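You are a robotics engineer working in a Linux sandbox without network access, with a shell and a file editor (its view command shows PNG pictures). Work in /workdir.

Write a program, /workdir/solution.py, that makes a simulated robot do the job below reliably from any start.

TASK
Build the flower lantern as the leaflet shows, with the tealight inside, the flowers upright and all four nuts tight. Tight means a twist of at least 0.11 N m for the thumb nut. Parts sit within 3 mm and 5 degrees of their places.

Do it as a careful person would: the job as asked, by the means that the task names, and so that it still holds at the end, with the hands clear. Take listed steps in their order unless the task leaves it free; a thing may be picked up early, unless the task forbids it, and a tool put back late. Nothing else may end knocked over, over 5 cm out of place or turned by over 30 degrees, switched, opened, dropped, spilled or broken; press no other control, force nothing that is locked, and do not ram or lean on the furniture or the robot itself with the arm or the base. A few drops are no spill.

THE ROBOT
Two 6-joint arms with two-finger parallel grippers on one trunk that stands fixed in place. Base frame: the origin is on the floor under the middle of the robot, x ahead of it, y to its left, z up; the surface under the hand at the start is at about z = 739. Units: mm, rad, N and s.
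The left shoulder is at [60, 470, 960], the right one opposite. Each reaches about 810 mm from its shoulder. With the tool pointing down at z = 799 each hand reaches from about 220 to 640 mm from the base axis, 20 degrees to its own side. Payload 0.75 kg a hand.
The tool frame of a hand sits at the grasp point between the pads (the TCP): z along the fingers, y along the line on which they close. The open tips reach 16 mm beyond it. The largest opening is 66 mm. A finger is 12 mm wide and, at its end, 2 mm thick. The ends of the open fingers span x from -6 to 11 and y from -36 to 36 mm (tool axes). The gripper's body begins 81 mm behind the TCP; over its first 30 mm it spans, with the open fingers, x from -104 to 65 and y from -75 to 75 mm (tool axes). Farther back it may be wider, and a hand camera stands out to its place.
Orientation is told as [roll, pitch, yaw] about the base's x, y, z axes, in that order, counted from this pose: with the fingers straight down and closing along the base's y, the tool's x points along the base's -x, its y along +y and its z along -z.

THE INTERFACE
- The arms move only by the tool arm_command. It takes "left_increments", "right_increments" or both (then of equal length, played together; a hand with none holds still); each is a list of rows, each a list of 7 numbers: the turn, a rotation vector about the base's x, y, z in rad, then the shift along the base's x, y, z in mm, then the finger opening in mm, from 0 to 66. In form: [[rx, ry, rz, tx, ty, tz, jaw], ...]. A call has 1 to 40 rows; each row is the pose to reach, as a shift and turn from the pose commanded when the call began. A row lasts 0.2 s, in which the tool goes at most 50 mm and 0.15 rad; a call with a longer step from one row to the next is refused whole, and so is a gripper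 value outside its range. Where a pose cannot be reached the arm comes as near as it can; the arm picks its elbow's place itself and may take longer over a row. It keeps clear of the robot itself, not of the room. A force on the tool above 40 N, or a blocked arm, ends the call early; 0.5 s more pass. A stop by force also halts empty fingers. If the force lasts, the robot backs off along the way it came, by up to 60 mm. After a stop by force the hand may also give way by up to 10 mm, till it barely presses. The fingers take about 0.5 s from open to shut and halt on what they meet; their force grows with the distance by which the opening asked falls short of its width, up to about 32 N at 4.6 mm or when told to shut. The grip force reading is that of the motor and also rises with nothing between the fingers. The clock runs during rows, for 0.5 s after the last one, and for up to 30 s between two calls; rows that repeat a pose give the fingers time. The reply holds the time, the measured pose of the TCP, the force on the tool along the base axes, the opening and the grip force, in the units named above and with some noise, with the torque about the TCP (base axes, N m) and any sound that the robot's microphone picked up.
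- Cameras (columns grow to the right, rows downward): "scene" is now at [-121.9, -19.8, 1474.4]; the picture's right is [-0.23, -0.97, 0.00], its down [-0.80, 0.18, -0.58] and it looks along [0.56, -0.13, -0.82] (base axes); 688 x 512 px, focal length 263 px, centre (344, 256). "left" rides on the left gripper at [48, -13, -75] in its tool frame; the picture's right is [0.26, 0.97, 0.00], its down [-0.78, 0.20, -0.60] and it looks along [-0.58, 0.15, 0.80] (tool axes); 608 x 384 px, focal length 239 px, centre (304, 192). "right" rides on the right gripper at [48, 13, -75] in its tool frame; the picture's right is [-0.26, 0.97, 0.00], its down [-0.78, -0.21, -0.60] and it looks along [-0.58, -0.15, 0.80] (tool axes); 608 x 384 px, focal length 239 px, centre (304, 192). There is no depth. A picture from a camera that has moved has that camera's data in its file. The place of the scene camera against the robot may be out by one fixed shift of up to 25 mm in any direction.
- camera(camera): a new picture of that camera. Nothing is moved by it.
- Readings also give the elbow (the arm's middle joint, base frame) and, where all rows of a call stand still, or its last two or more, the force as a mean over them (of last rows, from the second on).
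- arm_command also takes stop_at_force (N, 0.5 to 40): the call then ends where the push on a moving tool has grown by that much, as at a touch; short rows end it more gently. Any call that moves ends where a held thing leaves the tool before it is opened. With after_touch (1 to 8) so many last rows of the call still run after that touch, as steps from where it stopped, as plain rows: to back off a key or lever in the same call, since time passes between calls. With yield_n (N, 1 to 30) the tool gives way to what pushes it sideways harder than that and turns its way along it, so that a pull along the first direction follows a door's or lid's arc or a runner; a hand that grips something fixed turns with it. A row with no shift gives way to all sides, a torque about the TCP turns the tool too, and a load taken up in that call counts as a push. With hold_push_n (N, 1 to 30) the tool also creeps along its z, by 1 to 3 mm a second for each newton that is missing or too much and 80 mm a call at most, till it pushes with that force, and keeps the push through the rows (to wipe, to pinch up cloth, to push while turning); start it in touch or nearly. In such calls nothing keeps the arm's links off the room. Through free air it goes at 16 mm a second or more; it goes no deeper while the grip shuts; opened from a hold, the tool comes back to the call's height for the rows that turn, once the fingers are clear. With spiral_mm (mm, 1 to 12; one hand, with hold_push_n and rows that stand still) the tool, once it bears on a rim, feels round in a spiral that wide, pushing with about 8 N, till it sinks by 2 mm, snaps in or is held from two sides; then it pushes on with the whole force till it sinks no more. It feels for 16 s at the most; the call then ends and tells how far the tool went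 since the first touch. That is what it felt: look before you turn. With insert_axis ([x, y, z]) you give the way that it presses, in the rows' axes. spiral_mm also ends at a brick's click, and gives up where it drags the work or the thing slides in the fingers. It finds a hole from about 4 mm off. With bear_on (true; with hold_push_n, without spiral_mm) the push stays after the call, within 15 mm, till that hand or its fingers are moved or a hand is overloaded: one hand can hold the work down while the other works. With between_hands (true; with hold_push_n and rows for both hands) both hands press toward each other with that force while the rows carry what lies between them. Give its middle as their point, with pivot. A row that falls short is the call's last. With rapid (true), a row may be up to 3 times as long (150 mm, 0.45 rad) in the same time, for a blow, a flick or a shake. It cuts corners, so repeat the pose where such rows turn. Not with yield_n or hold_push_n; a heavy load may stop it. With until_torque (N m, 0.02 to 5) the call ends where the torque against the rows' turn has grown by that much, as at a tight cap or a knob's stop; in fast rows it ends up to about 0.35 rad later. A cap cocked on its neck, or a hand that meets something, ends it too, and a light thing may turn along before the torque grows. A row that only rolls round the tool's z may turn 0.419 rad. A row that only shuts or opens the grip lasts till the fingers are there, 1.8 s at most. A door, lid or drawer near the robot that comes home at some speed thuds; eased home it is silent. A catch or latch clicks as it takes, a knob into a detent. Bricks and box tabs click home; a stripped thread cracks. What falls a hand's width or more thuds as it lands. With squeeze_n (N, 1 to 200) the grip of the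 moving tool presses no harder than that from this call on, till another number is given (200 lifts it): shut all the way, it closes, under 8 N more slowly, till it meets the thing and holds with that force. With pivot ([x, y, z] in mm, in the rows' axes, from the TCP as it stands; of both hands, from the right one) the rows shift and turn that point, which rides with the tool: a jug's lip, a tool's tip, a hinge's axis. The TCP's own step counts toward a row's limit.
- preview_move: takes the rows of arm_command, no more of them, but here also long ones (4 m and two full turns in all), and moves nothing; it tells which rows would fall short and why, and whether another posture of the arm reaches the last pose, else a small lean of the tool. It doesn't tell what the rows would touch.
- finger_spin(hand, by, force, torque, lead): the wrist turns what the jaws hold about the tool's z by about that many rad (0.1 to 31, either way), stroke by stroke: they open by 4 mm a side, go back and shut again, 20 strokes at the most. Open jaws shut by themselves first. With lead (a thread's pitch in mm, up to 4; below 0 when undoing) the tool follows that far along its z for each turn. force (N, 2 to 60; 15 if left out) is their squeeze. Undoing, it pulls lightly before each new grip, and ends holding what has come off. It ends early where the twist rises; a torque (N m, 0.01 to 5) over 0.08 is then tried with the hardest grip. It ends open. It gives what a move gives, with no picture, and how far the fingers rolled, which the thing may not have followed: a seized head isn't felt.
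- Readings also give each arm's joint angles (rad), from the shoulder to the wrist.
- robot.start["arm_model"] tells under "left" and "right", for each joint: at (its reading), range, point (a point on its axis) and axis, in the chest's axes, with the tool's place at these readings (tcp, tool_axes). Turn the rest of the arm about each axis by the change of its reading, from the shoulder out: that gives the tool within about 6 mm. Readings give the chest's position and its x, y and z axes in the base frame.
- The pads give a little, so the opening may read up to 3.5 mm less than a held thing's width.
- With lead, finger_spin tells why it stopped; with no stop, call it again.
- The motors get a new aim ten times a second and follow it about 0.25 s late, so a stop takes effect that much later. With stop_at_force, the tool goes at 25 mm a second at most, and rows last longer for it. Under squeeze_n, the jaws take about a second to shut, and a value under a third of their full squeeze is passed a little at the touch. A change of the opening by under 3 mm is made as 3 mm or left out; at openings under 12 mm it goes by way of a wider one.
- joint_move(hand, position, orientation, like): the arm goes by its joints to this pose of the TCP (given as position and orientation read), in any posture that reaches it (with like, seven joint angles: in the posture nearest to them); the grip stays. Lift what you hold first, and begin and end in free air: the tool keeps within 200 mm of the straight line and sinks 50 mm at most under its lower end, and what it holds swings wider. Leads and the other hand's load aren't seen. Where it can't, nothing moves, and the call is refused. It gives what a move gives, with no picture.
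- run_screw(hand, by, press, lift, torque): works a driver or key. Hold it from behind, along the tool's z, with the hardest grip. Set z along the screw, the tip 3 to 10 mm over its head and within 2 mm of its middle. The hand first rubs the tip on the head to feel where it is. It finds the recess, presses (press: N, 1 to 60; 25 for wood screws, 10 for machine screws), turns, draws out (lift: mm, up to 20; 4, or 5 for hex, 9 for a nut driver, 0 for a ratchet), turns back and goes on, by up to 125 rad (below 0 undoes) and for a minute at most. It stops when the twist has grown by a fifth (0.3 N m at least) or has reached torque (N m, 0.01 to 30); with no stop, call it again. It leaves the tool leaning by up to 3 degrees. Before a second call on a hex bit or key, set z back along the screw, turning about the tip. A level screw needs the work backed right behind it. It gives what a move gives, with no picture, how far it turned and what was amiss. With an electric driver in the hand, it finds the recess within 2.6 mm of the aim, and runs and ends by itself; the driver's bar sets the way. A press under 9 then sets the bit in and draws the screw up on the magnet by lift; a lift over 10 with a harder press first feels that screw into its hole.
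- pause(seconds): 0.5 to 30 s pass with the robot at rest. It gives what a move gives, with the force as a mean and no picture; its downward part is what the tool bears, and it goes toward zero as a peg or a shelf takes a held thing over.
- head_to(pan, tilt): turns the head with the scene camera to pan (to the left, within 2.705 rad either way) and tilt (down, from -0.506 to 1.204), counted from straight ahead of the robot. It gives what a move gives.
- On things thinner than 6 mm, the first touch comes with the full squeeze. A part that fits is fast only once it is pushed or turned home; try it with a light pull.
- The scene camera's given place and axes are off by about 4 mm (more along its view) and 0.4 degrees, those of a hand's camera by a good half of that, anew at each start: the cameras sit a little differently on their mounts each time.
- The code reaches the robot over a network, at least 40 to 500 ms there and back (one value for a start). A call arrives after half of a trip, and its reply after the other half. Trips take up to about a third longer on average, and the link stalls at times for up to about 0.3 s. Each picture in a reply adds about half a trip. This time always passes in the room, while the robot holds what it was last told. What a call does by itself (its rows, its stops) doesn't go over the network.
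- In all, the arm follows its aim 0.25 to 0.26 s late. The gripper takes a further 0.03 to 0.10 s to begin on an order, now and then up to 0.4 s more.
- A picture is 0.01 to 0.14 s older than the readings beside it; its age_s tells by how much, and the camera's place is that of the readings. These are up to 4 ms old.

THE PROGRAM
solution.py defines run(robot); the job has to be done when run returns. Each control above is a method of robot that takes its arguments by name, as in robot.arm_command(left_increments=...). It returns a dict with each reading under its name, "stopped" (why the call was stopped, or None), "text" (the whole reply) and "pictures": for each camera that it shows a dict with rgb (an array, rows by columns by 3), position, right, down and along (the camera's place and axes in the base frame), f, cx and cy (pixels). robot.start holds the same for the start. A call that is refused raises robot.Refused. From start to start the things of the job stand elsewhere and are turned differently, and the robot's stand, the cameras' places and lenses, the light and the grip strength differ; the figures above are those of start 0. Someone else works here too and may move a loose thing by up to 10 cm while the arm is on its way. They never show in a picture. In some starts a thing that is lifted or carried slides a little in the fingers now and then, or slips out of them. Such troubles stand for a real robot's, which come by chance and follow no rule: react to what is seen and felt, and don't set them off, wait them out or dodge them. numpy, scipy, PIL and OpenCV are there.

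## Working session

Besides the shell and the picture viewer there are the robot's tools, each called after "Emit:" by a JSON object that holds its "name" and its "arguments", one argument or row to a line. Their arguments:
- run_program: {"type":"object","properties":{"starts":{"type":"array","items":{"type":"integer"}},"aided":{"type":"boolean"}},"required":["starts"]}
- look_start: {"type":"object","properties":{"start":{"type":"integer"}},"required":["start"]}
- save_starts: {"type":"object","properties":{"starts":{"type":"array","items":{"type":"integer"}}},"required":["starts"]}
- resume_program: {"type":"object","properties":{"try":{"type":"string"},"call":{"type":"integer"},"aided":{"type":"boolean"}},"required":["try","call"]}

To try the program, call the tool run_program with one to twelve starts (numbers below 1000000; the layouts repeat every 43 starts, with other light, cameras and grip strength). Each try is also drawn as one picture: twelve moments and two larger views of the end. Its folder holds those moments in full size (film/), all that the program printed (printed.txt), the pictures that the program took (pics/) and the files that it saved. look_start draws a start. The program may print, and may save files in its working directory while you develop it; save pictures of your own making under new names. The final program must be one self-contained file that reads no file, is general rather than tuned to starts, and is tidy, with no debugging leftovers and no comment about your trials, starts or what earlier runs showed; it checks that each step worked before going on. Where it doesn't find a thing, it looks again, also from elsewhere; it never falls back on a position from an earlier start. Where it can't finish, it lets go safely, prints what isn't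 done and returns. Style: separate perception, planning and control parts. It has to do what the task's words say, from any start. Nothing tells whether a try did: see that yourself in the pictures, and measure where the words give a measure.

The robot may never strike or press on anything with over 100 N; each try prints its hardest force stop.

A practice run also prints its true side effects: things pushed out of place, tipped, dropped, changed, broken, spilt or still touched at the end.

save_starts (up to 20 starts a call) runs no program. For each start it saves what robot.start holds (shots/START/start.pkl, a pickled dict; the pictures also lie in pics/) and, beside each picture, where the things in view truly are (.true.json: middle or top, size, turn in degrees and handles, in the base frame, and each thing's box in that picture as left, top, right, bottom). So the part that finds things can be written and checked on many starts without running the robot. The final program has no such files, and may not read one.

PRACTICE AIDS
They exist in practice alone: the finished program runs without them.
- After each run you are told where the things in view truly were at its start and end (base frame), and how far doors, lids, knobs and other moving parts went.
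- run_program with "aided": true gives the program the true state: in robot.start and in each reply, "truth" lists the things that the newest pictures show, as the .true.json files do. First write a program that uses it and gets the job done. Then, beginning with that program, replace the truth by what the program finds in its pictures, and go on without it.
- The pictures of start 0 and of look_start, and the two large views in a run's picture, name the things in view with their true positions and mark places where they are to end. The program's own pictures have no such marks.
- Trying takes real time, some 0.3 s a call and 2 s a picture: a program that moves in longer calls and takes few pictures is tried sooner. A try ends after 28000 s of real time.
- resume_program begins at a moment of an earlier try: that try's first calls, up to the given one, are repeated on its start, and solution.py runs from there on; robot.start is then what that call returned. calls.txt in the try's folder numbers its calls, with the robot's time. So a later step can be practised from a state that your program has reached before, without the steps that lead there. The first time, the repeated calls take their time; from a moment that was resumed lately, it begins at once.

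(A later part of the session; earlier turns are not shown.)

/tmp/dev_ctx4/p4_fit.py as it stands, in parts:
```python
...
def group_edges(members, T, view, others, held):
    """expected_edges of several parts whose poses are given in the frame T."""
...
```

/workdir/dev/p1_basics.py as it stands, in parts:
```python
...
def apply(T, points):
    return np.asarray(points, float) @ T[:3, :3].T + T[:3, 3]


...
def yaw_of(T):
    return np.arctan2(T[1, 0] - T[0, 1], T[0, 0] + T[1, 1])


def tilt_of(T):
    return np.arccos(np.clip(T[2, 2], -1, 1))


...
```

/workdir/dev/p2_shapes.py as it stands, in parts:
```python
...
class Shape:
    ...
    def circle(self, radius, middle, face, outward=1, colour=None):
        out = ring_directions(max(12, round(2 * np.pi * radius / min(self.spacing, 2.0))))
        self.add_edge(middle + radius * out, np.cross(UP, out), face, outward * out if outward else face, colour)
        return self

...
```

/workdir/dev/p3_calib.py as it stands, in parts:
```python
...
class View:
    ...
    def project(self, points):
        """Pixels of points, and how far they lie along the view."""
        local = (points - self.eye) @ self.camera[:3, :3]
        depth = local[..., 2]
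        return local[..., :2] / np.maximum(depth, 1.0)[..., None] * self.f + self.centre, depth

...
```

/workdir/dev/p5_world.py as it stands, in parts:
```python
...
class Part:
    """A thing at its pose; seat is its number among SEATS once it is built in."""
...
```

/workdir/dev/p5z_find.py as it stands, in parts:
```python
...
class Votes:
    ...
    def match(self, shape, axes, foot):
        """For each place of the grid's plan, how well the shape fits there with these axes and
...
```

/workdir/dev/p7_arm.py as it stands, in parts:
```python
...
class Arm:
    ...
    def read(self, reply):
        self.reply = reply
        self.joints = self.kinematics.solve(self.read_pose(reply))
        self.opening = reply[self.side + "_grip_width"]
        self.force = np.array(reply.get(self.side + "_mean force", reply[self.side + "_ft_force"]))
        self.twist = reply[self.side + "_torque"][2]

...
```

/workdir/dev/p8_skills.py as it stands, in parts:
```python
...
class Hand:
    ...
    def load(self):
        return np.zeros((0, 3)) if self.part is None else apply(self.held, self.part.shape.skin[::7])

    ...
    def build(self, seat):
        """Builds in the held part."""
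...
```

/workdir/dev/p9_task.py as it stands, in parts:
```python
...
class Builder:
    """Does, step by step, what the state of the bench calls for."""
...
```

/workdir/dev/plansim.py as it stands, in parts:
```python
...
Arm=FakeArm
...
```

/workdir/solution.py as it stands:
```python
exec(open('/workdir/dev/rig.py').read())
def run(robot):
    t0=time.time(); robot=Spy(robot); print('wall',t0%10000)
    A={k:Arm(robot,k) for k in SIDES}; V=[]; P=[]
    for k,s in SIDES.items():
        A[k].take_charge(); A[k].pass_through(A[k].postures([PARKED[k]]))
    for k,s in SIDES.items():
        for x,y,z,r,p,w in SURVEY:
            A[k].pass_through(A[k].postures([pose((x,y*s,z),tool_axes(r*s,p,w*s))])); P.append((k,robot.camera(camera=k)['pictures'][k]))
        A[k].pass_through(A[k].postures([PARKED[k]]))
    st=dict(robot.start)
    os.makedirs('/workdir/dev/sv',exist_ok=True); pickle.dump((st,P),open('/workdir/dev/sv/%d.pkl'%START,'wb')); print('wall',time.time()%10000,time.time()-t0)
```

```bash
cd /workdir; cat dev/lib.py dev/sub.py dev/plansim.py dev/rig.py dev/tab.py; cat /tmp/ps.sh; cat /tmp/a.txt /tmp/b.txt | cut -c1-200 | tail -40
```

```text
# dev helper: exec all parts
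import glob,sys,os,pickle,time
sys.path.insert(0,'/workdir/dev')
for _f in sorted(glob.glob('/workdir/dev/p[0-9]*.py')): exec(compile(open(_f).read(),_f,'exec'))
from mont import mont
np.set_printoptions(precision=2,suppress=True,linewidth=200)
class Thing:
    def __init__(s,shape,T): s.shape=shape; s.pose=T
def show(view,shape,T,others=(),held=False,size=450,r=None,gamma=0.7,more=(),riders=()):
    px=group_edges([Part(shape,np.eye(4)),*riders],T,view,others,held)[0]
    W=view.tool@T if held else T
    if len(px): c=(px.min(0)+px.max(0))/2; r=r or (px.max(0)-px.min(0)).max()/2+12
    else: c=view.project(W[:3,3])[0]; r=r or 80
    s=size/2/r; M=np.array([[s,0,size/2-c[0]*s],[0,s,size/2-c[1]*s]])
    im=cv2.warpAffine(view.rgb[...,::-1].copy(),M,(size,size),flags=cv2.INTER_CUBIC); im=((im/255.)**gamma*255).astype(np.uint8)
    for pts,col in [(px,(0,255,0))]+[(expected_edges(a,b,view,(),h)[0],(255,255,0)) for a,b,h in more]:
        for p in pts: cv2.circle(im,tuple(int(round(a*16)) for a in (p-c)*s+size/2),14,col,-1,cv2.LINE_AA,4)
    return im
def txt(T): return "(%.2f %.2f %.2f yaw %.2f tilt %.2f)"%(*T[:3,3],np.degrees(yaw_of(T)),np.degrees(tilt_of(T)))
def classpic(v):
    c=v.colours.astype(np.float32)/255; pal=np.array([[0,60,160],[255,80,255],[0,255,255],[255,255,255],[90,130,110]],np.float32)
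    im=np.clip(np.tensordot(c[[0,1,3,4,5]].transpose(1,2,0),pal,1),0,255); im[v.free==0]*=0.4; return im.astype(np.uint8)
def mm(d): return (d*[1,1,1,1e3,1e3,1e3]).round(2)
log=print
def sub(f,a,b):
    f='/workdir/dev/'+f; s=open(f).read(); assert s.count(a)>=1,(f,a); open(f,'w').write(s.replace(a,b))
# offline: planning on true layouts with teleporting hands
exec(open('/workdir/dev/lib.py').read())
from tab import truth
NAMES={'lantern base':BASE,'battery tealight':TEALIGHT,'lantern roof':ROOF,'grooved post':POST,'flower pane':PANE,'thumb nut':NUT}
VERB='-v' in sys.argv
def log(*a):
    if VERB: print('   ',*a)
rng=np.random.default_rng(0)
class FakeArm:
    def __init__(s,r,side): s.side=side; s.kinematics=Kinematics((60,470*SIDES[side],960),np.eye(4))
Arm=FakeArm
class Hand:
    def __init__(s,arm,planner): s.side=arm.side; s.planner=planner; s.bench=planner.bench; s.part=None
    def park(s): pass
    def take(s,part,grip):
        t=s.planner.taking(s.side,part,grip,s.planner.obstacles(part))[1]; assert t is not None
        s.part,s.grip,s.held=part,grip,grip.held; s.tilt=np.degrees(np.arccos(-t[2,2]))
    def put(s,places): s.part.pose=shifted(places[0],np.r_[rng.normal(size=2)*1.5,0]); ACT.append(s.side[0]+':'+s.part.shape.name[:3]+'(%.0f,%.0f)'%(s.tilt,np.degrees(s.grip.tilt))); s.part=None
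    def build(s,seat):
        p=s.part; p.seat=seat; p.pose=s.bench.seat_pose(p.shape,seat); p.tight=True; s.part=None
        ACT.append(p.shape.name[0].upper() if p.shape is not PANE else 'F')
        s.bench.move_base(moved(s.bench.base.pose,rng.normal(size=6)*np.array([1,1,0,0,0,0.01])*(3 if p.shape is NUT else 1)))
    def drag(s,grip,route):
        s.bench.move_base(moved(shifted(s.bench.base.pose,route[-1]),rng.normal(size=6)*[2,2,0,0,0,0.03])); ACT.append('%s:DRAG(%d,%d)'%(s.side[0],*s.bench.base.pose[:2,3]))
def layout(n):
    T=truth(n); B=Builder(None); bench=B.bench
    b=[t for t in T if 'board' in t['name']]
    c=b[0]['centre'] if b else [min(t['centre'][0] for t in T if 'post' in t['name'])-25,max(t['centre'][1] for t in T if 'post' in t['name'])-275]
    bench.board=standing(c[0],c[1],750.4)
    for t in T:
        sh=NAMES.get(t['name'])
        if sh is None: continue
        R=rot_z(np.radians(t['yaw'])); tl=np.radians(t['tilt'])
        if not sh.turns and 0.1<tl<3: R=rot(tl*np.cross(UP,bench.outward(np.array(t['centre'])))) if tl<1.4 else R@rot_x(tl)
        P=pose(t['centre']-R@sh.middle,R)
        if sh.turns: P[2,3]=750.4
        if sh is BASE: bench.base.pose=P
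        else: bench.parts.append(Part(sh,P))
        if sh is PANE: bench.racks.append(Part(RACK,P))
    if bench.missing(NUT): bench.parts.append(Part(NUT,standing(c[0]-100,c[1]-120,750.4) if n!=3 else standing(504,-323,750.4)))
    return B
MAPS=[]
def drawmap(b,text):
    im=np.full((300,480,3),255,np.uint8); f=lambda p:np.int32(np.c_[240-(p[:,1]-b.board[1,3])*0.6,150-(p[:,0]-b.board[0,3])*0.6])
    cv2.polylines(im,[f(apply(b.board,np.array([[150,320,0],[-150,320,0],[-150,-320,0],[150,-320,0]])))],True,(0,0,0))
    for p in b.parts+b.racks: cv2.fillConvexPoly(im,cv2.convexHull(f(p.skin)),{BASE:(0,80,160),ROOF:(0,160,0),NUT:(0,200,255),PANE:(255,0,255),TEALIGHT:(200,200,0)}.get(p.shape,(90,90,90)))
    for s in (1,-1): cv2.circle(im,tuple(map(int,f(np.array([[60,470*s,0]]))[0])),int(585*.6),(255,0,0))
    cv2.putText(im,text,(4,16),0,0.6,(0,0,255),2); return im
if __name__=='__main__':
  for n in [int(a) for a in sys.argv[1:] if a.isdigit()] or range(43):
    B=layout(n); ACT=[]; t=time.time(); err=''; p0=B.bench.base.pose[:2,3].copy()
    try:
        for k in range(45):
            if not B.undone(): break
            B.step()
    except Trouble as e:
        err='!!!! '+str(e); P=B.planner
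        for p in B.bench.loose():
            if p.shape.name in str(e):
                o=P.obstacles(p); ok=lambda o:[(s[0],round(np.degrees(g.tilt))) for s in SIDES for g in GRIPS[p.shape] if P.taking(s,p,g,o)[0]<np.inf]
                rough=[(s[0],round(np.degrees(g.tilt))) for s in SIDES for g in GRIPS[p.shape] if P.rough_costs(s,p.pose@symmetries(p.shape)@g.tool,[LIFT*UP],STAND_OFF).min()<np.inf]
                err+='\n      %s takes %d alone %d rough %s'%(txt(p.pose),len(ok(o)),len(ok(o[:1]+1000)),rough[:1]+rough[-1:])
        if '-m' in sys.argv: MAPS.append(drawmap(B.bench,str(n)))
    print(n,'(%d,%d) (%d,%d)'%(*B.bench.board[:2,3],*p0),' '.join(ACT).replace('P P P P','PPPP').replace('F F F F','FFFF'),err,'UNDONE' if B.undone() else '','%.0fs'%(time.time()-t),flush=True)
  if MAPS: mont(MAPS,'/tmp/map%s.png'%sys.argv[-1],4)
# dev helper for experiments: calibrated arms (cached per start), logging
exec(open('/workdir/dev/lib.py').read())
import re
from views import SURVEY
START=int(re.search(r'start(\d+)',os.getcwd()).group(1)) if 'start' in os.getcwd() else None
class Spy:
    def __init__(s,r): s.r=r; s.start=r.start; s.Refused=r.Refused; s.truth={}; s.note(r.start); s.t=0; s.n=0; s.log=[]
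    def fix_start(s):
        if 'left_position' not in s.start or not all(k in s.start.get('pictures',{}) for k in SIDES):
            s.start=dict(s.pause(seconds=0.5)); s.start['pictures']={k:s.camera(camera=k)['pictures'][k] for k in SIDES}
    def note(s,rep):
        T=rep.get('truth')
        if T: s.last_truth=T if isinstance(T,list) else sum(T.values(),[])
        s.t=rep.get('t',0)
    def __getattr__(s,n):
        f=getattr(s.r,n)
        def g(**k):
            rep=f(**k); s.note(rep); s.n+=1
            if n!='camera': s.log.append((n,k,{a:b for a,b in rep.items() if a not in('pictures','truth')}))
            return rep
        return g
def truths(robot,name):
    return list({tuple(t['centre']):t for t in robot.last_truth if name in t['name']}.values())
def brief(robot,name): return [(t['centre'],t['yaw'],t['tilt']) for t in truths(robot,name)]
def setup(robot):
    robot.fix_start()
    A={k:Arm(robot,k) for k in SIDES}; fn='/workdir/dev/cal/%d.pkl'%START
    if not os.path.exists(fn):
        V=[]
        for x,y,z,r,p,w in SURVEY:
            for k,s in SIDES.items():
                A[k].pass_through(A[k].postures([pose((x,y*s,z),tool_axes(r*s,p,w*s))])); V.append(A[k].look())
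        calibrate(V,[v.free for v in V])
        b=truths(robot,'board') or [t for t in (robot.start['truth'] if isinstance(robot.start['truth'],list) else sum(robot.start['truth'].values(),[])) if 'board' in t['name']]
        b=b[0]['centre']
        f=fit_shape(BOARD,standing(b[0],b[1],739),spread_of([6,6,3],[0.01,0.01,0.01]),V); print('board',txt(f.pose),f.support)
        S=standing(b[0],b[1],750.4)@inverse(f.pose@pose((0,0,11)))
        os.makedirs('/workdir/dev/cal',exist_ok=True); pickle.dump({k:(A[k].kinematics.errors,S) for k in A},open(fn,'wb'))
    E=pickle.load(open(fn,'rb'))
    for k in A: A[k].kinematics.errors,A[k].kinematics.stand=E[k]
    return A
SHOTS=[]
def shot(im,text=''):
    im=im.copy(); cv2.putText(im,text,(4,16),0,0.55,(0,255,255),2); SHOTS.append(im)
def finish(cols=4):
    if SHOTS: mont(SHOTS,'/tmp/run.png',cols)
def look_from(side,eye,target,roll):
    s=SIDES[side]; d=unit(np.array([-0.25,0.067*s,0.96])); R0=tool_axes(0,0,roll)
    R=turn_between(R0@d,unit(np.array(target,float)-eye))@R0
    return pose(eye-R@np.array([48,-13*s,-75.]),R)
def fly(arm,T,**k): arm.pass_through(arm.postures([T]),**k)
def crop(v,c,r=45,size=450):
    p,d=v.project(np.array(c,float)); rp=r*v.f/d; s=size/2/rp; M=np.array([[s,0,size/2-p[0]*s],[0,s,size/2-p[1]*s]])
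    im=cv2.warpAffine(v.rgb[...,::-1].copy(),M,(size,size),flags=cv2.INTER_CUBIC); return ((im[::-1,::-1]/255.)**0.7*255).astype(np.uint8)
def mm(d): return (d*[1,1,1,1e3,1e3,1e3]).round(2)
def grip_of(point,yaw,tilt,x=2.0):
    """tool pose in the part's frame"""
    return pose(point,tool_axes(0,-tilt,yaw))@pose((-x,0,0))
log=print
DEBUG=[True]
def debug(view,shape,T,others,held,riders=()):
    if DEBUG[0]: shot(show(view,shape,T,others,held,size=360,riders=riders),shape.name+(' held' if held else ''))
NAMES={'lantern base':BASE,'battery tealight':TEALIGHT,'lantern roof':ROOF,'grooved post':POST,'flower pane':PANE,'thumb nut':NUT}
def true_bench():
    from tab import truth
    cwd=os.getcwd(); os.chdir('/workdir'); T=truth(START%43); os.chdir(cwd)
    b=[t for t in T if 'board' in t['name']][0]['centre']; bench=Bench(standing(b[0],b[1],750.4))
    for t in T:
        if t['name'] in NAMES:
            sh=NAMES[t['name']]; bench.parts.append(Part(sh,standing(*t['centre'][:2],750.4,np.radians(t['yaw']))))
            if sh is PANE: bench.racks.append(Part(RACK,bench.parts[-1].pose))
    return bench
def save_state(name,bench,H): pickle.dump(([(p.shape.name,p.pose,p.seat) for p in bench.parts],{k:(h.arm.lead,h.arm.jaw) for k,h in H.items()}),open('/workdir/dev/cal/state_%d_%s.pkl'%(START,name),'wb'))
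def load_state(name,bench,H):
    P,a=pickle.load(open('/workdir/dev/cal/state_%d_%s.pkl'%(START,name),'rb')); S={s.name:s for s in NAMES.values()}; bench.parts=[]
    for n,T,seat in P: bench.parts.append(Part(S[n],T)); bench.parts[-1].seat=seat
    for k in H: H[k].arm.lead,H[k].arm.jaw=a[k]
def rig(robot):
    A=setup(robot); bench=true_bench(); planner=Planner(bench,{k:A[k].kinematics for k in A})
    return bench,planner,{k:Hand(A[k],bench,planner) for k in A}
import json
def truth(i):
    seen={}
    for c in ['scene','left','right']:
        for t in json.load(open(f'shots/{i}/pics/000_{c}.true.json'))['things']:
            if 'size' not in t: continue
            seen[(t['name'],tuple(t['centre']))]=t
    return list(seen.values())
if __name__=='__main__':
  for i in range(46):
    T=truth(i)
    g=lambda n:[t for t in T if t['name']==n]
    if not g('lantern making board'): print(i,'NO BOARD',[(t['name'],t['centre']) for t in T]); continue
    b=g('lantern making board')[0]
    f=lambda t:"(%d,%d,%d y%d t%d)"%(*t['centre'],t['yaw'],t['tilt'])
    print(i,'board',f(b),'base',*map(f,g('lantern base')),'roof',*map(f,g('lantern roof')),'tea',*map(f,g('battery tealight')))
    print('      nuts',*map(f,g('thumb nut')), 'npost',len(g('grooved post')),'npane',len(g('flower pane')), set(t['name'] for t in T)-{'lantern making board','lantern base','lantern roof','battery tealight','thumb nut','grooved post','flower pane'})
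    rel=sorted((round(t['centre'][0]-b['centre'][0]),round(t['centre'][1]-b['centre'][1]),t['yaw'],t['tilt']) for t in g('grooved post')+g('flower pane'))
    if i==0: rel0=rel; print(rel)
    elif rel!=rel0: print('      ',rel)
export OMP_NUM_THREADS=1 OPENBLAS_NUM_THREADS=1; cd /workdir; A=("$@"); h=$(( (${#A[@]}+1)/2 ))
(python3 dev/plansim.py ${A[@]:0:$h} > /tmp/a.txt 2>&1 &  python3 dev/plansim.py ${A[@]:$h} > /tmp/b.txt 2>&1; wait); cat /tmp/a.txt /tmp/b.txt | sed 's/DRAG/D/g; s/nut/n/g; s/N N/NN/g; s/N N/NN/g; s/no way was found to//; s/\.00//g; s/^\([0-9]*\) ([^)]*) ([^)]*)/\1/'| cut -c1-330
      (565.51 80.64 750.40 yaw 0.00 tilt 0.00) takes 4 alone 4 rough [('l', -60), ('r', 60)]
      (612.10 -218.27 750.40 yaw 0.00 tilt 0.00) takes 4 alone 8 rough [('r', -60), ('r', 60)]
      (460.00 -226.00 750.25 yaw -160.00 tilt 0.00) takes 9 alone 9 rough [('r', -60), ('r', 60)] UNDONE 36s
7 (425,30) (454,101) T PPPP l:roo(0,0) l:DRAG(355,-21) FFFF R N N N l:nut(23,60) N   20s
8 (475,80) (525,80) l:nut(0,0) l:DRAG(438,157) l:tea(20,20) T PPPP r:nut(30,-30) l:nut(10,-10) !!!! the nut can't be cleared out of the lantern's way
      (631.78 127.00 747.23 yaw 0.00 tilt 34.00) takes 2 alone 5 rough [('l', -80), ('l', 80)]
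      (338.07 142.13 750.40 yaw 0.00 tilt 0.00) takes 11 alone 11 rough [('l', -60), ('r', 60)]
      (456.00 -142.00 750.25 yaw -175.00 tilt 0.00) takes 9 alone 9 rough [('l', -60), ('r', 60)]
      (610.05 -221.12 750.40 yaw 0.00 tilt 0.00) takes 4 alone 8 rough [('r', -60), ('r', 60)] UNDONE 31s
9 (475,-20) (525,-20) l:DRAG(445,19) l:pos(15,15) l:tea(20,20) T P P P r:nut(0,0) r:nut(0,0) r:DRAG(403,-103) l:pos(0,0) P FFFF R N N N N   45s
10 (475,80) (510,63) l:DRAG(468,141) T PPPP r:nut(30,-30) l:nut(0,0) !!!! the nut can't be cleared out of the lantern's way
      (319.92 147.00 745.79 yaw 0.00 tilt 43.00) takes 15 alone 21 rough [('l', -80), ('r', 80)]
      (358.16 139.48 750.40 yaw 0.00 tilt 0.00) takes 11 alone 11 rough [('l', -60), ('r', 60)]
      (462.00 -145.00 750.25 yaw 31.00 tilt 0.00) takes 9 alone 9 rough [('l', -60), ('r', 60)]
      (611.62 -220.45 750.40 yaw 0.00 tilt 0.00) takes 4 alone 8 rough [('r', -60), ('r', 60)] UNDONE 31s
12 (475,30) (451,27) r:tea(10,10) T PPPP r:nut(0,0) r:nut(0,0) r:DRAG(390,-89) FFFF R N N r:nut(30,60) N r:nut(40,-40) N   41s
13 (525,-70) (575,-70) r:nut(0,0) l:roo(0,0) r:DRAG(456,-49) T r:nut(0,0) r:DRAG(456,-151) l:pos(15,15) P l:pos(15,15) P l:pos(20,20) P l:pos(30,30) P FFFF R N N N r:nut(10,-10) N   45s
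15 (375,-70) (425,-70) l:roo(0,0) r:DRAG(303,-9) T PPPP FFFF R N N N r:nut(20,70) N   24s
22 (425,-70) (475,-70) l:tea(0,0) !!!! the roof can't be cleared out of the lantern's way
      (314.00 27.00 750.40 yaw 4.00 tilt 0.00) takes 56 alone 56 rough [('l', 0), ('r', 30)] UNDONE 7s
23 (375,-20) (425,-20) r:DRAG(322,0) r:tea(13,-30) T PPPP FFFF R N N r:nut(20,70) N r:nut(20,-70) N   37s
25 (475,80) (526,44) l:DRAG(466,123) T PPPP l:nut(10,-10) l:nut(40,-40) !!!! the nut can't be cleared out of the lantern's way
      (341.18 172.24 750.40 yaw 0.00 tilt 0.00) takes 10 alone 10 rough [('l', -60), ('r', 60)]
      (339.02 124.81 750.40 yaw 0.00 tilt 0.00) takes 11 alone 11 rough [('l', -60), ('r', 60)]
      (607.00 -218.00 751.25 yaw -135.00 tilt 0.00) takes 9 alone 12 rough [('r', -60), ('r', 60)]
      (351.00 -210.00 750.25 yaw -1.00 tilt 0.00) takes 9 alone 9 rough [('l', -60), ('r', 60)] UNDONE 28s
26 (425,30) (475,30) l:DRAG(452,53) T r:nut(0,0) PPPP l:DRAG(354,-81) FFFF R N N N N   31s
27 (425,30) (475,30) r:nut(0,0) l:DRAG(355,70) T P P P r:nut(0,0) P r:DRAG(350,-52) FFFF R N N N r:nut(20,-20) N   41s
28 (475,30) (525,30) r:nut(0,0) l:DRAG(406,9) r:DRAG(406,-53) l:DRAG(407,8) l:DRAG(486,87) l:DRAG(405,7) l:DRAG(483,84) l:DRAG(400,7) l:DRAG(475,87) l:DRAG(392,4) l:DRAG(472,85) l:DRAG(393,-2) l:DRAG(
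29 (475,80) (525,80) r:nut(10,-10) l:roo(0,0) l:DRAG(422,102) T PPPP r:nut(20,-20) l:nut(30,-30) !!!! the nut can't be cleared out of the lantern's way
      (607.99 -219.46 750.40 yaw 0.00 tilt 0.00) takes 4 alone 8 rough [('r', -60), ('r', 60)]
      (566.94 35.68 750.40 yaw 0.00 tilt 0.00) takes 2 alone 2 rough [('l', -60), ('r', 60)]
      (465.00 -119.00 750.25 yaw 164.00 tilt 0.00) takes 9 alone 9 rough [('l', -60), ('r', 60)]
      (409.00 -154.00 750.25 yaw 149.00 tilt 0.00) takes 9 alone 9 rough [('l', -60), ('r', 60)] UNDONE 40s
31 (475,-70) (503,-81) T r:nut(0,0) r:DRAG(400,-121) P P l:pos(5,5) P l:pos(5,5) P FFFF R N N N r:nut(20,-20) N   33s
34 (475,-20) (525,-20) r:roo(15,15) l:nut(40,-40) l:DRAG(405,61) l:pos(15,15) l:tea(20,20) T PPPP r:nut(0,0) r:roo(25,25) r:DRAG(409,-157) FFFF R N N N l:nut(0,0) N   55s
35 (425,30) (478,129) l:roo(0,0) r:nut(0,0) l:DRAG(337,-15) l:DRAG(338,45) r:DRAG(335,-12) l:DRAG(354,87) l:DRAG(352,25) l:DRAG(350,83) l:DRAG(351,25) l:DRAG(353,89) l:DRAG(353,28) l:DRAG(351,89) l:DR
37 (475,80) (502,82) T PPPP r:nut(3,-40) l:nut(0,0) r:nut(20,-20) r:nut(30,-30) r:DRAG(420,-153) FFFF l:roo(10,10) R l:nut(0,0) N l:nut(0,0) N l:nut(0,0) N r:nut(20,-20) N   47s
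40 (425,30) (475,30) l:nut(0,0) l:DRAG(355,-4) T PPPP FFFF R N N N r:nut(30,60) N   27s
42 (475,-70) (513,-101) l:roo(5,5) r:DRAG(394,-21) T PPPP r:DRAG(393,-123) FFFF R N N l:nut(10,-10) N l:nut(20,-20) N   25s
```

```bash
cd /workdir; cat dev/mont.py; ls runs | tail -5; ls runs/028_start3 | head -20; python3 - <<'E'
import json
d=json.load(open('/workdir/shots/3/pics/000_scene.true.json'))
for t in d['things'][:30]: print(t)
print({k:v for k,v in d.items() if k!='things'})
E
tail -3 runs/028_start3/calls.txt | cut -c1-200; du -sh runs; df -h /workdir | tail -1
```

```text
import sys,cv2,numpy as np
def mont(files,out,cols=2,scale=1.0,rot=False):
    ims=[]
    for f in files:
        im=cv2.imread(f) if isinstance(f,str) else f
        if rot: im=cv2.rotate(im,cv2.ROTATE_180)
        im=cv2.resize(im,None,fx=scale,fy=scale,interpolation=cv2.INTER_CUBIC)
        if isinstance(f,str): cv2.putText(im,f.split('/')[-1],(4,14),0,0.5,(0,255,255),1)
        ims.append(im)
    h=max(i.shape[0] for i in ims); w=max(i.shape[1] for i in ims)
    rows=(len(ims)+cols-1)//cols
    M=np.zeros((rows*h,cols*w,3),np.uint8)
    for k,i in enumerate(ims): M[k//cols*h:k//cols*h+i.shape[0],k%cols*w:k%cols*w+i.shape[1]]=i
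    cv2.imwrite(out,M)
if __name__=='__main__':
    mont(sys.argv[4:],sys.argv[1],int(sys.argv[2]),abs(float(sys.argv[3])),float(sys.argv[3])<0)
029_start24
029_start4
029_start40
029_start6
029_start9
calls.txt
film
film.png
log.pkl
pics
printed.txt
solution.py
{'name': 'lantern base', 'centre': [307.0, -18.0, 809.0], 'size': [120.0, 120.0, 119.0], 'yaw': -99.0, 'tilt': 0, 'foot_top_z': [750.0, 869.0], 'box': [316, 261, 357, 312]}
{'name': 'battery tealight', 'centre': [523.0, 37.0, 769.0], 'size': [38.0, 38.0, 37.0], 'yaw': 12.0, 'tilt': 0, 'foot_top_z': [751.0, 788.0], 'box': [314, 237, 325, 248]}
{'name': 'lantern roof', 'centre': [302.0, 166.0, 771.0], 'size': [112.0, 112.0, 42.0], 'yaw': -19.0, 'tilt': 0, 'foot_top_z': [750.0, 792.0], 'box': [256, 280, 303, 319]}
{'name': 'grooved post', 'centre': [475.0, 255.0, 796.0], 'size': [18.0, 18.0, 92.0], 'yaw': -90.0, 'tilt': 0, 'foot_top_z': [750.0, 843.0], 'box': [249, 239, 262, 260]}
{'name': 'flower pane', 'centre': [445.0, -140.0, 793.0], 'size': [68.0, 4.0, 85.0], 'yaw': 0.0, 'tilt': 2, 'foot_top_z': [750.0, 836.0], 'box': [367, 235, 374, 266]}
{'name': 'grooved post', 'centre': [475.0, 183.0, 796.0], 'size': [18.0, 18.0, 92.0], 'yaw': -90.0, 'tilt': 0, 'foot_top_z': [750.0, 843.0], 'box': [271, 238, 282, 259]}
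{'name': 'flower pane', 'centre': [445.0, -196.0, 793.0], 'size': [68.0, 4.0, 85.0], 'yaw': 0.0, 'tilt': 2, 'foot_top_z': [750.0, 836.0], 'box': [382, 234, 391, 265]}
{'name': 'grooved post', 'centre': [400.0, 255.0, 796.0], 'size': [18.0, 18.0, 92.0], 'yaw': -90.0, 'tilt': 0, 'foot_top_z': [750.0, 842.0], 'box': [245, 257, 259, 278]}
{'name': 'flower pane', 'centre': [445.0, -252.0, 793.0], 'size': [68.0, 4.0, 85.0], 'yaw': 0.0, 'tilt': 2, 'foot_top_z': [750.0, 836.0], 'box': [398, 233, 408, 264]}
{'name': 'grooved post', 'centre': [400.0, 183.0, 796.0], 'size': [18.0, 18.0, 92.0], 'yaw': -90.0, 'tilt': 0, 'foot_top_z': [750.0, 842.0], 'box': [268, 255, 280, 276]}
{'name': 'flower pane', 'centre': [445.0, -308.0, 793.0], 'size': [68.0, 4.0, 85.0], 'yaw': 0.0, 'tilt': 2, 'foot_top_z': [750.0, 836.0], 'box': [413, 232, 425, 263]}
{'name': 'thumb nut', 'centre': [337.0, -199.0, 756.0], 'size': [19.0, 19.0, 12.0], 'yaw': -39.0, 'tilt': 0, 'foot_top_z': [750.0, 762.0], 'box': [389, 278, 395, 285]}
{'name': 'thumb nut', 'centre': [433.0, -44.0, 756.0], 'size': [19.0, 19.0, 12.0], 'yaw': 175.0, 'tilt': 0, 'foot_top_z': [750.0, 762.0], 'box': [340, 258, 346, 265]}
{'name': 'thumb nut', 'centre': [536.0, -246.0, 752.0], 'size': [19.0, 19.0, 12.0], 'yaw': -30.0, 'tilt': 29, 'foot_top_z': [740.0, 763.0]}
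{'name': 'lantern making board', 'centre': [375.0, -20.0, 752.0], 'size': [640.0, 300.0, 22.0], 'yaw': -90.0, 'tilt': 0, 'foot_top_z': [741.0, 764.0], 'box': [233, 239, 443, 326]}
{'name': 'grey silicone mat', 'centre': [478.0, -3.0, 741.0], 'size': [473.0, 615.0, 1.0], 'yaw': 180.0, 'tilt': 0, 'foot_top_z': [739.0, 742.0], 'box': [237, 207, 410, 303]}
{'time_s': 0.0}
280 384.2 s camera
281 386.2 s arm_command
282 386.5 s camera
650M	runs
/dev/vda        252G  2.6G   79G   4% /
```

```bash
cd /workdir; cat > dev/hooks.py <<'E'


# ---- development hooks
import os, pickle, time, traceback, io
np.set_printoptions(precision=2, suppress=True, linewidth=200)
NAMES = {'lantern base': BASE, 'battery tealight': TEALIGHT, 'lantern roof': ROOF, 'grooved post': POST, 'flower pane': PANE, 'thumb nut': NUT}
SPY = None
class Spy:
    def __init__(s, r):
        s.r = r; s.start = r.start; s.Refused = r.Refused; s.truth = []; s.n = CALL0; s.t = 0; s.pics = 0; s.note(r.start); s.calls = []
    def note(s, rep):
        T = rep.get('truth')
        if T: s.truth = T if isinstance(T, list) else sum(T.values(), [])
        s.t = rep.get('t', s.t)
    def __getattr__(s, n):
        f = getattr(s.r, n)
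        def g(**k):
            s.n += 1
            rep = f(**k); s.note(rep)
            if n != 'camera':
                s.calls.append((s.n, n, k, {a: b for a, b in rep.items() if a not in ('pictures', 'truth')}))
                if rep.get('stopped'): log('      STOP', rep['stopped'])
            return rep
        return g
def log(*a):
    with open('log.txt', 'a') as f: print('%4d %4.0f' % (SPY.n, SPY.t), *a, file=f)
def txt(T): return "(%.1f %.1f %.1f yaw %.1f tilt %.1f)" % (*T[:3, 3], np.degrees(yaw_of(T)), np.degrees(tilt_of(T)))
def mm(d): return (d * [1, 1, 1, 1e3, 1e3, 1e3]).round(1)
def truth_note(): return ''
def log_trouble(): log('TROUBLE', traceback.format_exc().strip().split('\n')[-1], [l.split(', in ')[-1] for l in traceback.format_exc().split('\n') if ', in ' in l])
def debug(view, shape, T, others, held, riders=(), support=0):
    size = 300
    px = group_edges([Part(shape, np.eye(4)), *riders], T, view, others, held)[0]
    W = view.tool @ T if held else T
    if len(px): c = (px.min(0) + px.max(0)) / 2; r = (px.max(0) - px.min(0)).max() / 2 + 14
    else: c = view.project(W[:3, 3])[0]; r = 80
    s = size / 2 / r; M = np.array([[s, 0, size / 2 - c[0] * s], [0, s, size / 2 - c[1] * s]])
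    im = cv2.warpAffine(view.rgb[..., ::-1].copy(), M, (size, size), flags=cv2.INTER_CUBIC); im = ((im / 255.) ** 0.7 * 255).astype(np.uint8)
    for p in px: cv2.circle(im, tuple(int(round(a * 16)) for a in (p - c) * s + size / 2), 11, (0, 255, 0), -1, cv2.LINE_AA, 4)
    cv2.putText(im, '%d %s%s %.2f' % (SPY.n, shape.name, ' held' * held, support), (4, 16), 0, 0.55, (0, 255, 255), 2)
    os.makedirs('dbg', exist_ok=True); cv2.imwrite('dbg/%04d_%s.jpg' % (SPY.n, shape.name), im)
    mine = [t for t in SPY.truth if NAMES.get(t['name']) is shape and 'centre' in t]
    if mine:
        m = apply(W, shape.middle); t = min(mine, key=lambda t: np.linalg.norm(m - t['centre']))
        log('        true', t['centre'], t['yaw'], t['tilt'], 'mine-true', (m - t['centre']).round(1))
SHAPES = {s.name: s for s in (BASE, POST, ROOF, NUT, TEALIGHT, PANE, RACK, BOARD)}
class Saver(pickle.Pickler):
    def persistent_id(s, o):
        if isinstance(o, Shape): return ('shape', o.name)
        if isinstance(o, Spy): return ('robot', 0)
        if isinstance(o, View): return ('none', 0)
        if isinstance(o, Grip):
            for sh, gs in GRIPS.items():
                if o in gs: return ('grip', (sh.name, gs.index(o)))
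            return ('none', 0)
    def reducer_override(s, o):
        if type(o) in (Builder, Bench, Planner, Hand, Arm, Kinematics, Part): return (getattr, ('', '__class__')) if False else NotImplemented
        return NotImplemented
def plain(B):
    parts = B.bench.parts
    P = lambda p: dict(vars(p), shape=p.shape.name)
    return dict(board=B.bench.board, parts=[P(p) for p in parts], racks=[P(p) for p in B.bench.racks],
                top={k: v for k, v in vars(B).items() if isinstance(v, (int, bool, float))},
                arms={k: dict(mount=h.arm.kinematics.mount, errors=h.arm.kinematics.errors, stand=h.arm.kinematics.stand, lead=h.arm.lead, jaw=h.arm.jaw, balance=h.arm.balance, order=h.arm.order,
                              part=None if h.part is None else parts.index(h.part), held=h.held, grip=None if h.part is None else GRIPS[h.part.shape].index(h.grip)) for k, h in B.hands.items()})
def restore(B, S):
    def P(d):
        p = Part(SHAPES[d['shape']], d['pose']); vars(p).update(d, shape=p.shape); return p
    B.bench.board = S['board']; B.bench.parts = [P(d) for d in S['parts']]; B.bench.base = B.bench.parts[0]; B.bench.racks = [P(d) for d in S['racks']]
    vars(B).update(S['top'])
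    for k, h in B.hands.items():
        a = S['arms'][k]; K = h.arm.kinematics; K.mount, K.errors, K.stand = a['mount'], a['errors'], a['stand']
        h.arm.lead, h.arm.jaw, h.arm.balance, h.arm.order = a['lead'], a['jaw'], a['balance'], a['order']
        if a['part'] is not None: h.part = B.bench.parts[a['part']]; h.held = a['held']; h.grip = GRIPS[h.part.shape][a['grip']]
_step, _run, _init, _look_round, _take_charge = Builder.step, run, Builder.__init__, Builder.look_round, Arm.take_charge
STATE = {}
def step(self):
    os.makedirs('state', exist_ok=True); pickle.dump(plain(self), open('state/%04d.pkl' % SPY.n, 'wb'))
    pickle.dump(SPY.calls, open('calls.pkl', 'wb'))
    if STOP(self): raise SystemExit
    _step(self)
def init(self, robot):
    _init(self, robot)
    if RESUME: restore(self, pickle.load(open(RESUME, 'rb')))
def look_round(self):
    if RESUME and not STATE: STATE[0] = 1; return
    _look_round(self)
Builder.step, Builder.__init__, Builder.look_round = step, init, look_round
def run(robot):
    global SPY
    SPY = Spy(robot); t = time.time(); c = time.process_time()
    if RESUME:
        Arm.take_charge = lambda s: None
        r = dict(robot.start)
        if 'left_position' not in r: r = dict(SPY.pause(seconds=0.5))
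        pic = dict(position=[0, 0, 0], right=[1, 0, 0], down=[0, 1, 0], along=[0, 0, 1])
        r['pictures'] = dict(left=pic, right=pic); SPY.start = r
    try: _run(SPY)
    except SystemExit: print('stopped')
    except Exception: print(traceback.format_exc()[-1500:])
    pickle.dump(SPY.calls, open('calls.pkl', 'wb'))
    print('calls %d sim %.0f real %.0f cpu %.0f' % (SPY.n, SPY.t, time.time() - t, time.process_time() - c))
E
python3 - <<'E'
import re
s=open('/workdir/dev/hooks.py').read()
a=s.index('class Saver'); b=s.index('def plain')
open('/workdir/dev/hooks.py','w').write(s[:a]+s[b:])
E
cat > dev/build.py <<'E'
# build.py final | dev [resume=RUN:CALL] [stop=EXPR] [extra=FILE]
import glob,sys,re,os
src=''.join(open(f).read() for f in sorted(glob.glob('/workdir/dev/p[0-9]*.py')))
opt=dict(a.split('=',1) for a in sys.argv[2:])
if sys.argv[1]=='final':
    src=''.join(l for l in src.splitlines(True) if not re.match(r'\s*(log|debug|log_trouble)\(',l))
else:
    resume,call=None,0
    if 'resume' in opt:
        run,call=opt['resume'].split(':'); call=int(call); resume='/workdir/runs/%s/state/%04d.pkl'%(run,call); assert os.path.exists(resume),os.listdir(os.path.dirname(resume))
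    src+='\nRESUME=%r; CALL0=%d\nSTOP=lambda B: %s\n'%(resume,call,opt.get('stop','False'))+open('/workdir/dev/hooks.py').read()
    if 'extra' in opt: src+=open(opt['extra']).read()
compile(src,'solution.py','exec'); open('/workdir/solution.py','w').write(src); print(len(src.splitlines()),'lines')
E
python3 dev/build.py dev
python3 dev/tab.py | sed -n '1,20p' | cut -c1-200; export OMP_NUM_THREADS=1; sh /dev/null; bash /tmp/ps.sh 3 4 16 1
```

```text
2277 lines
0 board (375,-120,752 y-90 t0) base (366,-72,810 y-86 t0) roof (274,129,771 y-47 t0) tea (210,-55,763 y157 t22)
      nuts (362,-312,756 y-13 t0) (512,-44,757 y56 t0) (337,-397,756 y170 t0) (272,-432,756 y-141 t0) npost 4 npane 4 set()
[(25, 203, -90.0, 0), (25, 275, -90.0, 0), (70, -288, 0.0, 2), (70, -232, 0.0, 2), (70, -176, 0.0, 2), (70, -120, 0.0, 2), (100, 203, -90.0, 0), (100, 275, -90.0, 0)]
1 board (475,-20,752 y-90 t0) base (424,1,809 y-133 t0) roof (401,273,771 y151 t0) tea (635,153,766 y-50 t28)
      nuts (353,161,756 y-117 t0) (541,123,756 y-85 t0) (440,-226,756 y60 t0) (467,-296,756 y-21 t0) npost 4 npane 4 set()
2 board (425,-20,752 y-90 t0) base (462,-32,810 y71 t0) roof (318,189,771 y-40 t0) tea (588,-161,765 y-146 t21)
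      nuts (415,-188,756 y-148 t0) (320,-173,756 y-105 t0) (556,-232,757 y78 t0) (330,-323,756 y103 t0) npost 4 npane 4 set()
3 board (375,-20,752 y-90 t0) base (307,-18,809 y-99 t0) roof (302,166,771 y-19 t0) tea (523,37,769 y12 t0)
      nuts (337,-199,756 y-39 t0) (433,-44,756 y175 t0) (536,-246,752 y-30 t29) npost 4 npane 4 {'grey silicone mat'}
4 board (525,-20,752 y-90 t0) base (565,-43,810 y-90 t0) roof (404,41,771 y169 t0) tea (428,-152,768 y170 t0)
      nuts (385,-257,756 y7 t0) (521,-183,756 y65 t0) (460,-289,756 y-116 t0) (396,-321,756 y150 t0) npost 4 npane 4 set()
5 board (475,-20,752 y-90 t0) base (501,-24,810 y-170 t0) roof (352,93,771 y0 t0) tea (521,127,769 y143 t0)
      nuts (341,-229,756 y174 t0) (352,-20,756 y12 t0) (381,-310,756 y83 t0) (455,-321,756 y-17 t0) npost 4 npane 4 set()
6 board (475,80,752 y-90 t0) base (525,80,810 y-90 t0) roof (374,100,771 y-61 t0) tea (446,413,764 y38 t27)
      nuts (452,-32,756 y90 t0) (419,-101,756 y175 t0) (394,-206,756 y-110 t0) (460,-226,756 y-160 t0) npost 4 npane 4 set()
7 board (425,30,752 y-90 t0) base (454,101,810 y107 t0) roof (291,10,771 y12 t0) tea (405,291,769 y77 t0)
      nuts (583,140,752 y-149 t37) (572,-287,757 y-68 t0) (385,-281,756 y-171 t0) (572,-222,757 y179 t0) npost 4 npane 4 set()
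8 NO BOARD [('lantern base', [525.0, 80.0, 810.0]), ('battery tealight', [615.0, 177.0, 769.0]), ('lantern roof', [381.0, 320.0, 771.0]), ('grooved post', [575.0, 355.0, 796.0]), ('flower pane', [545.
9 board (475,-20,752 y-90 t0) base (525,-20,810 y-90 t0) roof (391,191,771 y33 t0) tea (605,105,769 y139 t0)
      nuts (315,-81,745 y81 t0) (330,-31,756 y-60 t0) (400,-313,756 y-123 t0) (466,-279,756 y46 t0) npost 4 npane 4 set()
3 l:tea(20,20) T PPPP FFFF R NN r:n(14,-40) N r:n(10,-10) N   30s
4 l:roo(5,5) r:D(444,-24) T l:D(444,51) PPPP r:n(0,0) r:n(0,0) r:D(440,-147) FFFF l:roo(10,10) R NNNN   38s
16 T PPPP FFFF R NN l:n(10,-10) N l:n(30,-30) N   35s
1 l:pos(15,15) l:tea(24,50) T PPPP r:n(0,0) r:D(403,-103) FFFF R NN l:n(0,0) N l:n(10,-10) N   33s
```

Emit:
{"name": "run_program", "arguments": {
  "starts": [16,4],
  "aided": true
}}

```text
start 16: the program ran to its end; ended at 2126 s after 1504 calls; force stops 0; side effects: none; picture: runs/030_start16/film.png
truly, at the start (base frame, mm): lantern base middle [357.0, -24.0, 809.0], turned -75.0 degrees; battery tealight middle [322.0, 282.0, 768.0], turned 83.0 degrees; lantern roof middle [350.0, 180.0, 771.0], turned -90.0 degrees; grooved post middle [525.0, 305.0, 796.0], turned -90.0 degrees; flower pane middle [495.0, -90.0, 793.0], turned 0.0 degrees; grooved post middle [525.0, 233.0, 796.0], turned -90.0 degrees; flower pane middle [495.0, -146.0, 793.0], turned 0.0 degrees; grooved post middle [450.0, 305.0, 796.0], turned -90.0 degrees; flower pane middle [495.0, -202.0, 793.0], turned 0.0 degrees; grooved post middle [450.0, 233.0, 796.0], turned -90.0 degrees; flower pane middle [495.0, -258.0, 793.0], turned 0.0 degrees; thumb nut middle [331.0, 80.0, 756.0], turned 38.0 degrees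; thumb nut middle [280.0, 76.0, 756.0], turned 56.0 degrees; thumb nut middle [303.0, -284.0, 756.0], turned 61.0 degrees; thumb nut middle [344.0, -204.0, 756.0], turned 38.0 degrees; lantern making board middle [425.0, 30.0, 752.0], turned -90.0 degrees
truly, at the end (base frame, mm): lantern base middle [363.0, -26.0, 809.0], turned -125.0 degrees; lantern roof middle [362.0, -25.0, 877.0], turned -126.0 degrees; flower pane middle [339.0, -58.0, 812.0], turned -35.0 degrees; grooved post middle [372.0, -82.0, 810.0], turned 144.0 degrees; flower pane middle [330.0, -3.0, 812.0], turned 54.0 degrees; grooved post middle [354.0, 30.0, 810.0], turned 143.0 degrees; grooved post middle [307.0, -35.0, 810.0], turned 144.0 degrees; thumb nut middle [331.0, 80.0, 756.0], turned 38.0 degrees; thumb nut middle [280.0, 76.0, 756.0], turned 56.0 degrees; thumb nut middle [418.0, -17.0, 868.0], turned -177.0 degrees; thumb nut middle [372.0, -82.0, 868.0], turned -159.0 degrees; large blue mat middle [355.0, -460.0, 740.0], turned 174.0 degrees; bag of wadding middle [424.0, -699.0, 775.0]; grey parts tray middle [110.0, -620.0, 645.0], turned 180.0 degrees
Trouble: the pane isn't seen between the fingers.
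Trouble: the pane isn't seen between the fingers.
Trouble: the pane isn't seen between the fingers.
Trouble: the pane isn't seen between the fingers.
Trouble: the pane isn't seen between the fingers.
Trouble: the pane isn't seen between the fingers.
Trouble: the pane isn't seen between the fingers.
Trouble: the pane isn't seen between the fingers.
Trouble: the pane isn't seen between the fingers.
Trouble: the base is not where it was.
Trouble: the lantern's base was not found.
Trouble: the lantern's base was not found.
Trouble: the base is not where it was.
Not done: 2 x nut not built in.
calls 1504 sim 2126 real 5536 cpu 212

start 4: the program ran to its end; ended at 3358 s after 2058 calls; force stops 3, the hardest at 44 N; side effects: none; picture: runs/030_start4/film.png
truly, at the start (base frame, mm): lantern base middle [565.0, -43.0, 810.0], turned -90.0 degrees; battery tealight middle [428.0, -152.0, 768.0], turned 170.0 degrees; lantern roof middle [404.0, 41.0, 771.0], turned 169.0 degrees; grooved post middle [625.0, 255.0, 796.0], turned -90.0 degrees; flower pane middle [595.0, -140.0, 793.0], turned 0.0 degrees; grooved post middle [625.0, 183.0, 796.0], turned -90.0 degrees; flower pane middle [595.0, -196.0, 793.0], turned 0.0 degrees; grooved post middle [550.0, 255.0, 796.0], turned -90.0 degrees; flower pane middle [595.0, -252.0, 793.0], turned 0.0 degrees; grooved post middle [550.0, 183.0, 796.0], turned -90.0 degrees; flower pane middle [595.0, -308.0, 793.0], turned 0.0 degrees; thumb nut middle [385.0, -257.0, 756.0], turned 7.0 degrees; thumb nut middle [521.0, -183.0, 756.0], turned 65.0 degrees; thumb nut middle [460.0, -289.0, 756.0], turned -116.0 degrees; thumb nut middle [396.0, -321.0, 756.0], turned 150.0 degrees; lantern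 making board middle [525.0, -20.0, 752.0], turned -90.0 degrees
truly, at the end (base frame, mm): lantern base middle [459.0, -224.0, 809.0], turned -114.0 degrees; battery tealight middle [459.0, -224.0, 788.0], turned 146.0 degrees; lantern roof middle [421.0, 202.0, 771.0], turned -179.0 degrees; grooved post middle [512.0, -204.0, 810.0], turned -114.0 degrees; flower pane middle [600.0, -139.0, 793.0], turned 1.0 degrees; grooved post middle [438.0, -172.0, 810.0], turned -115.0 degrees; flower pane middle [605.0, -190.0, 793.0], turned 1.0 degrees; grooved post middle [479.0, -277.0, 810.0], turned -116.0 degrees; flower pane middle [641.0, -237.0, 762.0], turned 1.0 degrees; grooved post middle [406.0, -245.0, 810.0], turned -115.0 degrees; flower pane middle [601.0, -307.0, 793.0], turned 1.0 degrees; thumb nut middle [484.0, -93.0, 756.0], turned 112.0 degrees; thumb nut middle [439.0, -34.0, 756.0], turned 94.0 degrees; thumb nut middle [392.0, -63.0, 756.0], turned -113.0 degrees; thumb nut middle [406.0, -320.0, 756.0], turned -173.0 degrees; large blue mat middle [455.0, -510.0, 740.0], turned 174.0 degrees
Trouble: the base is not where it was.
Trouble: the post doesn't go down to its seat.
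Trouble: something is in the way of the nut.
Trouble: the grip missed the nut.
Trouble: something is in the way of the nut.
Trouble: the grip missed the nut.
Trouble: something is in the way of the nut.
Trouble: something is in the way of the nut.
Trouble: something is in the way of the nut.
Trouble: something is in the way of the nut.
Trouble: something is in the way of the nut.
Trouble: the pane is not where it was.
Trouble: something is in the way of the nut.
Not done: 4 x pane not built in, 1 x roof not built in, 4 x nut not built in.
calls 2058 sim 3358 real 8880 cpu 479
```

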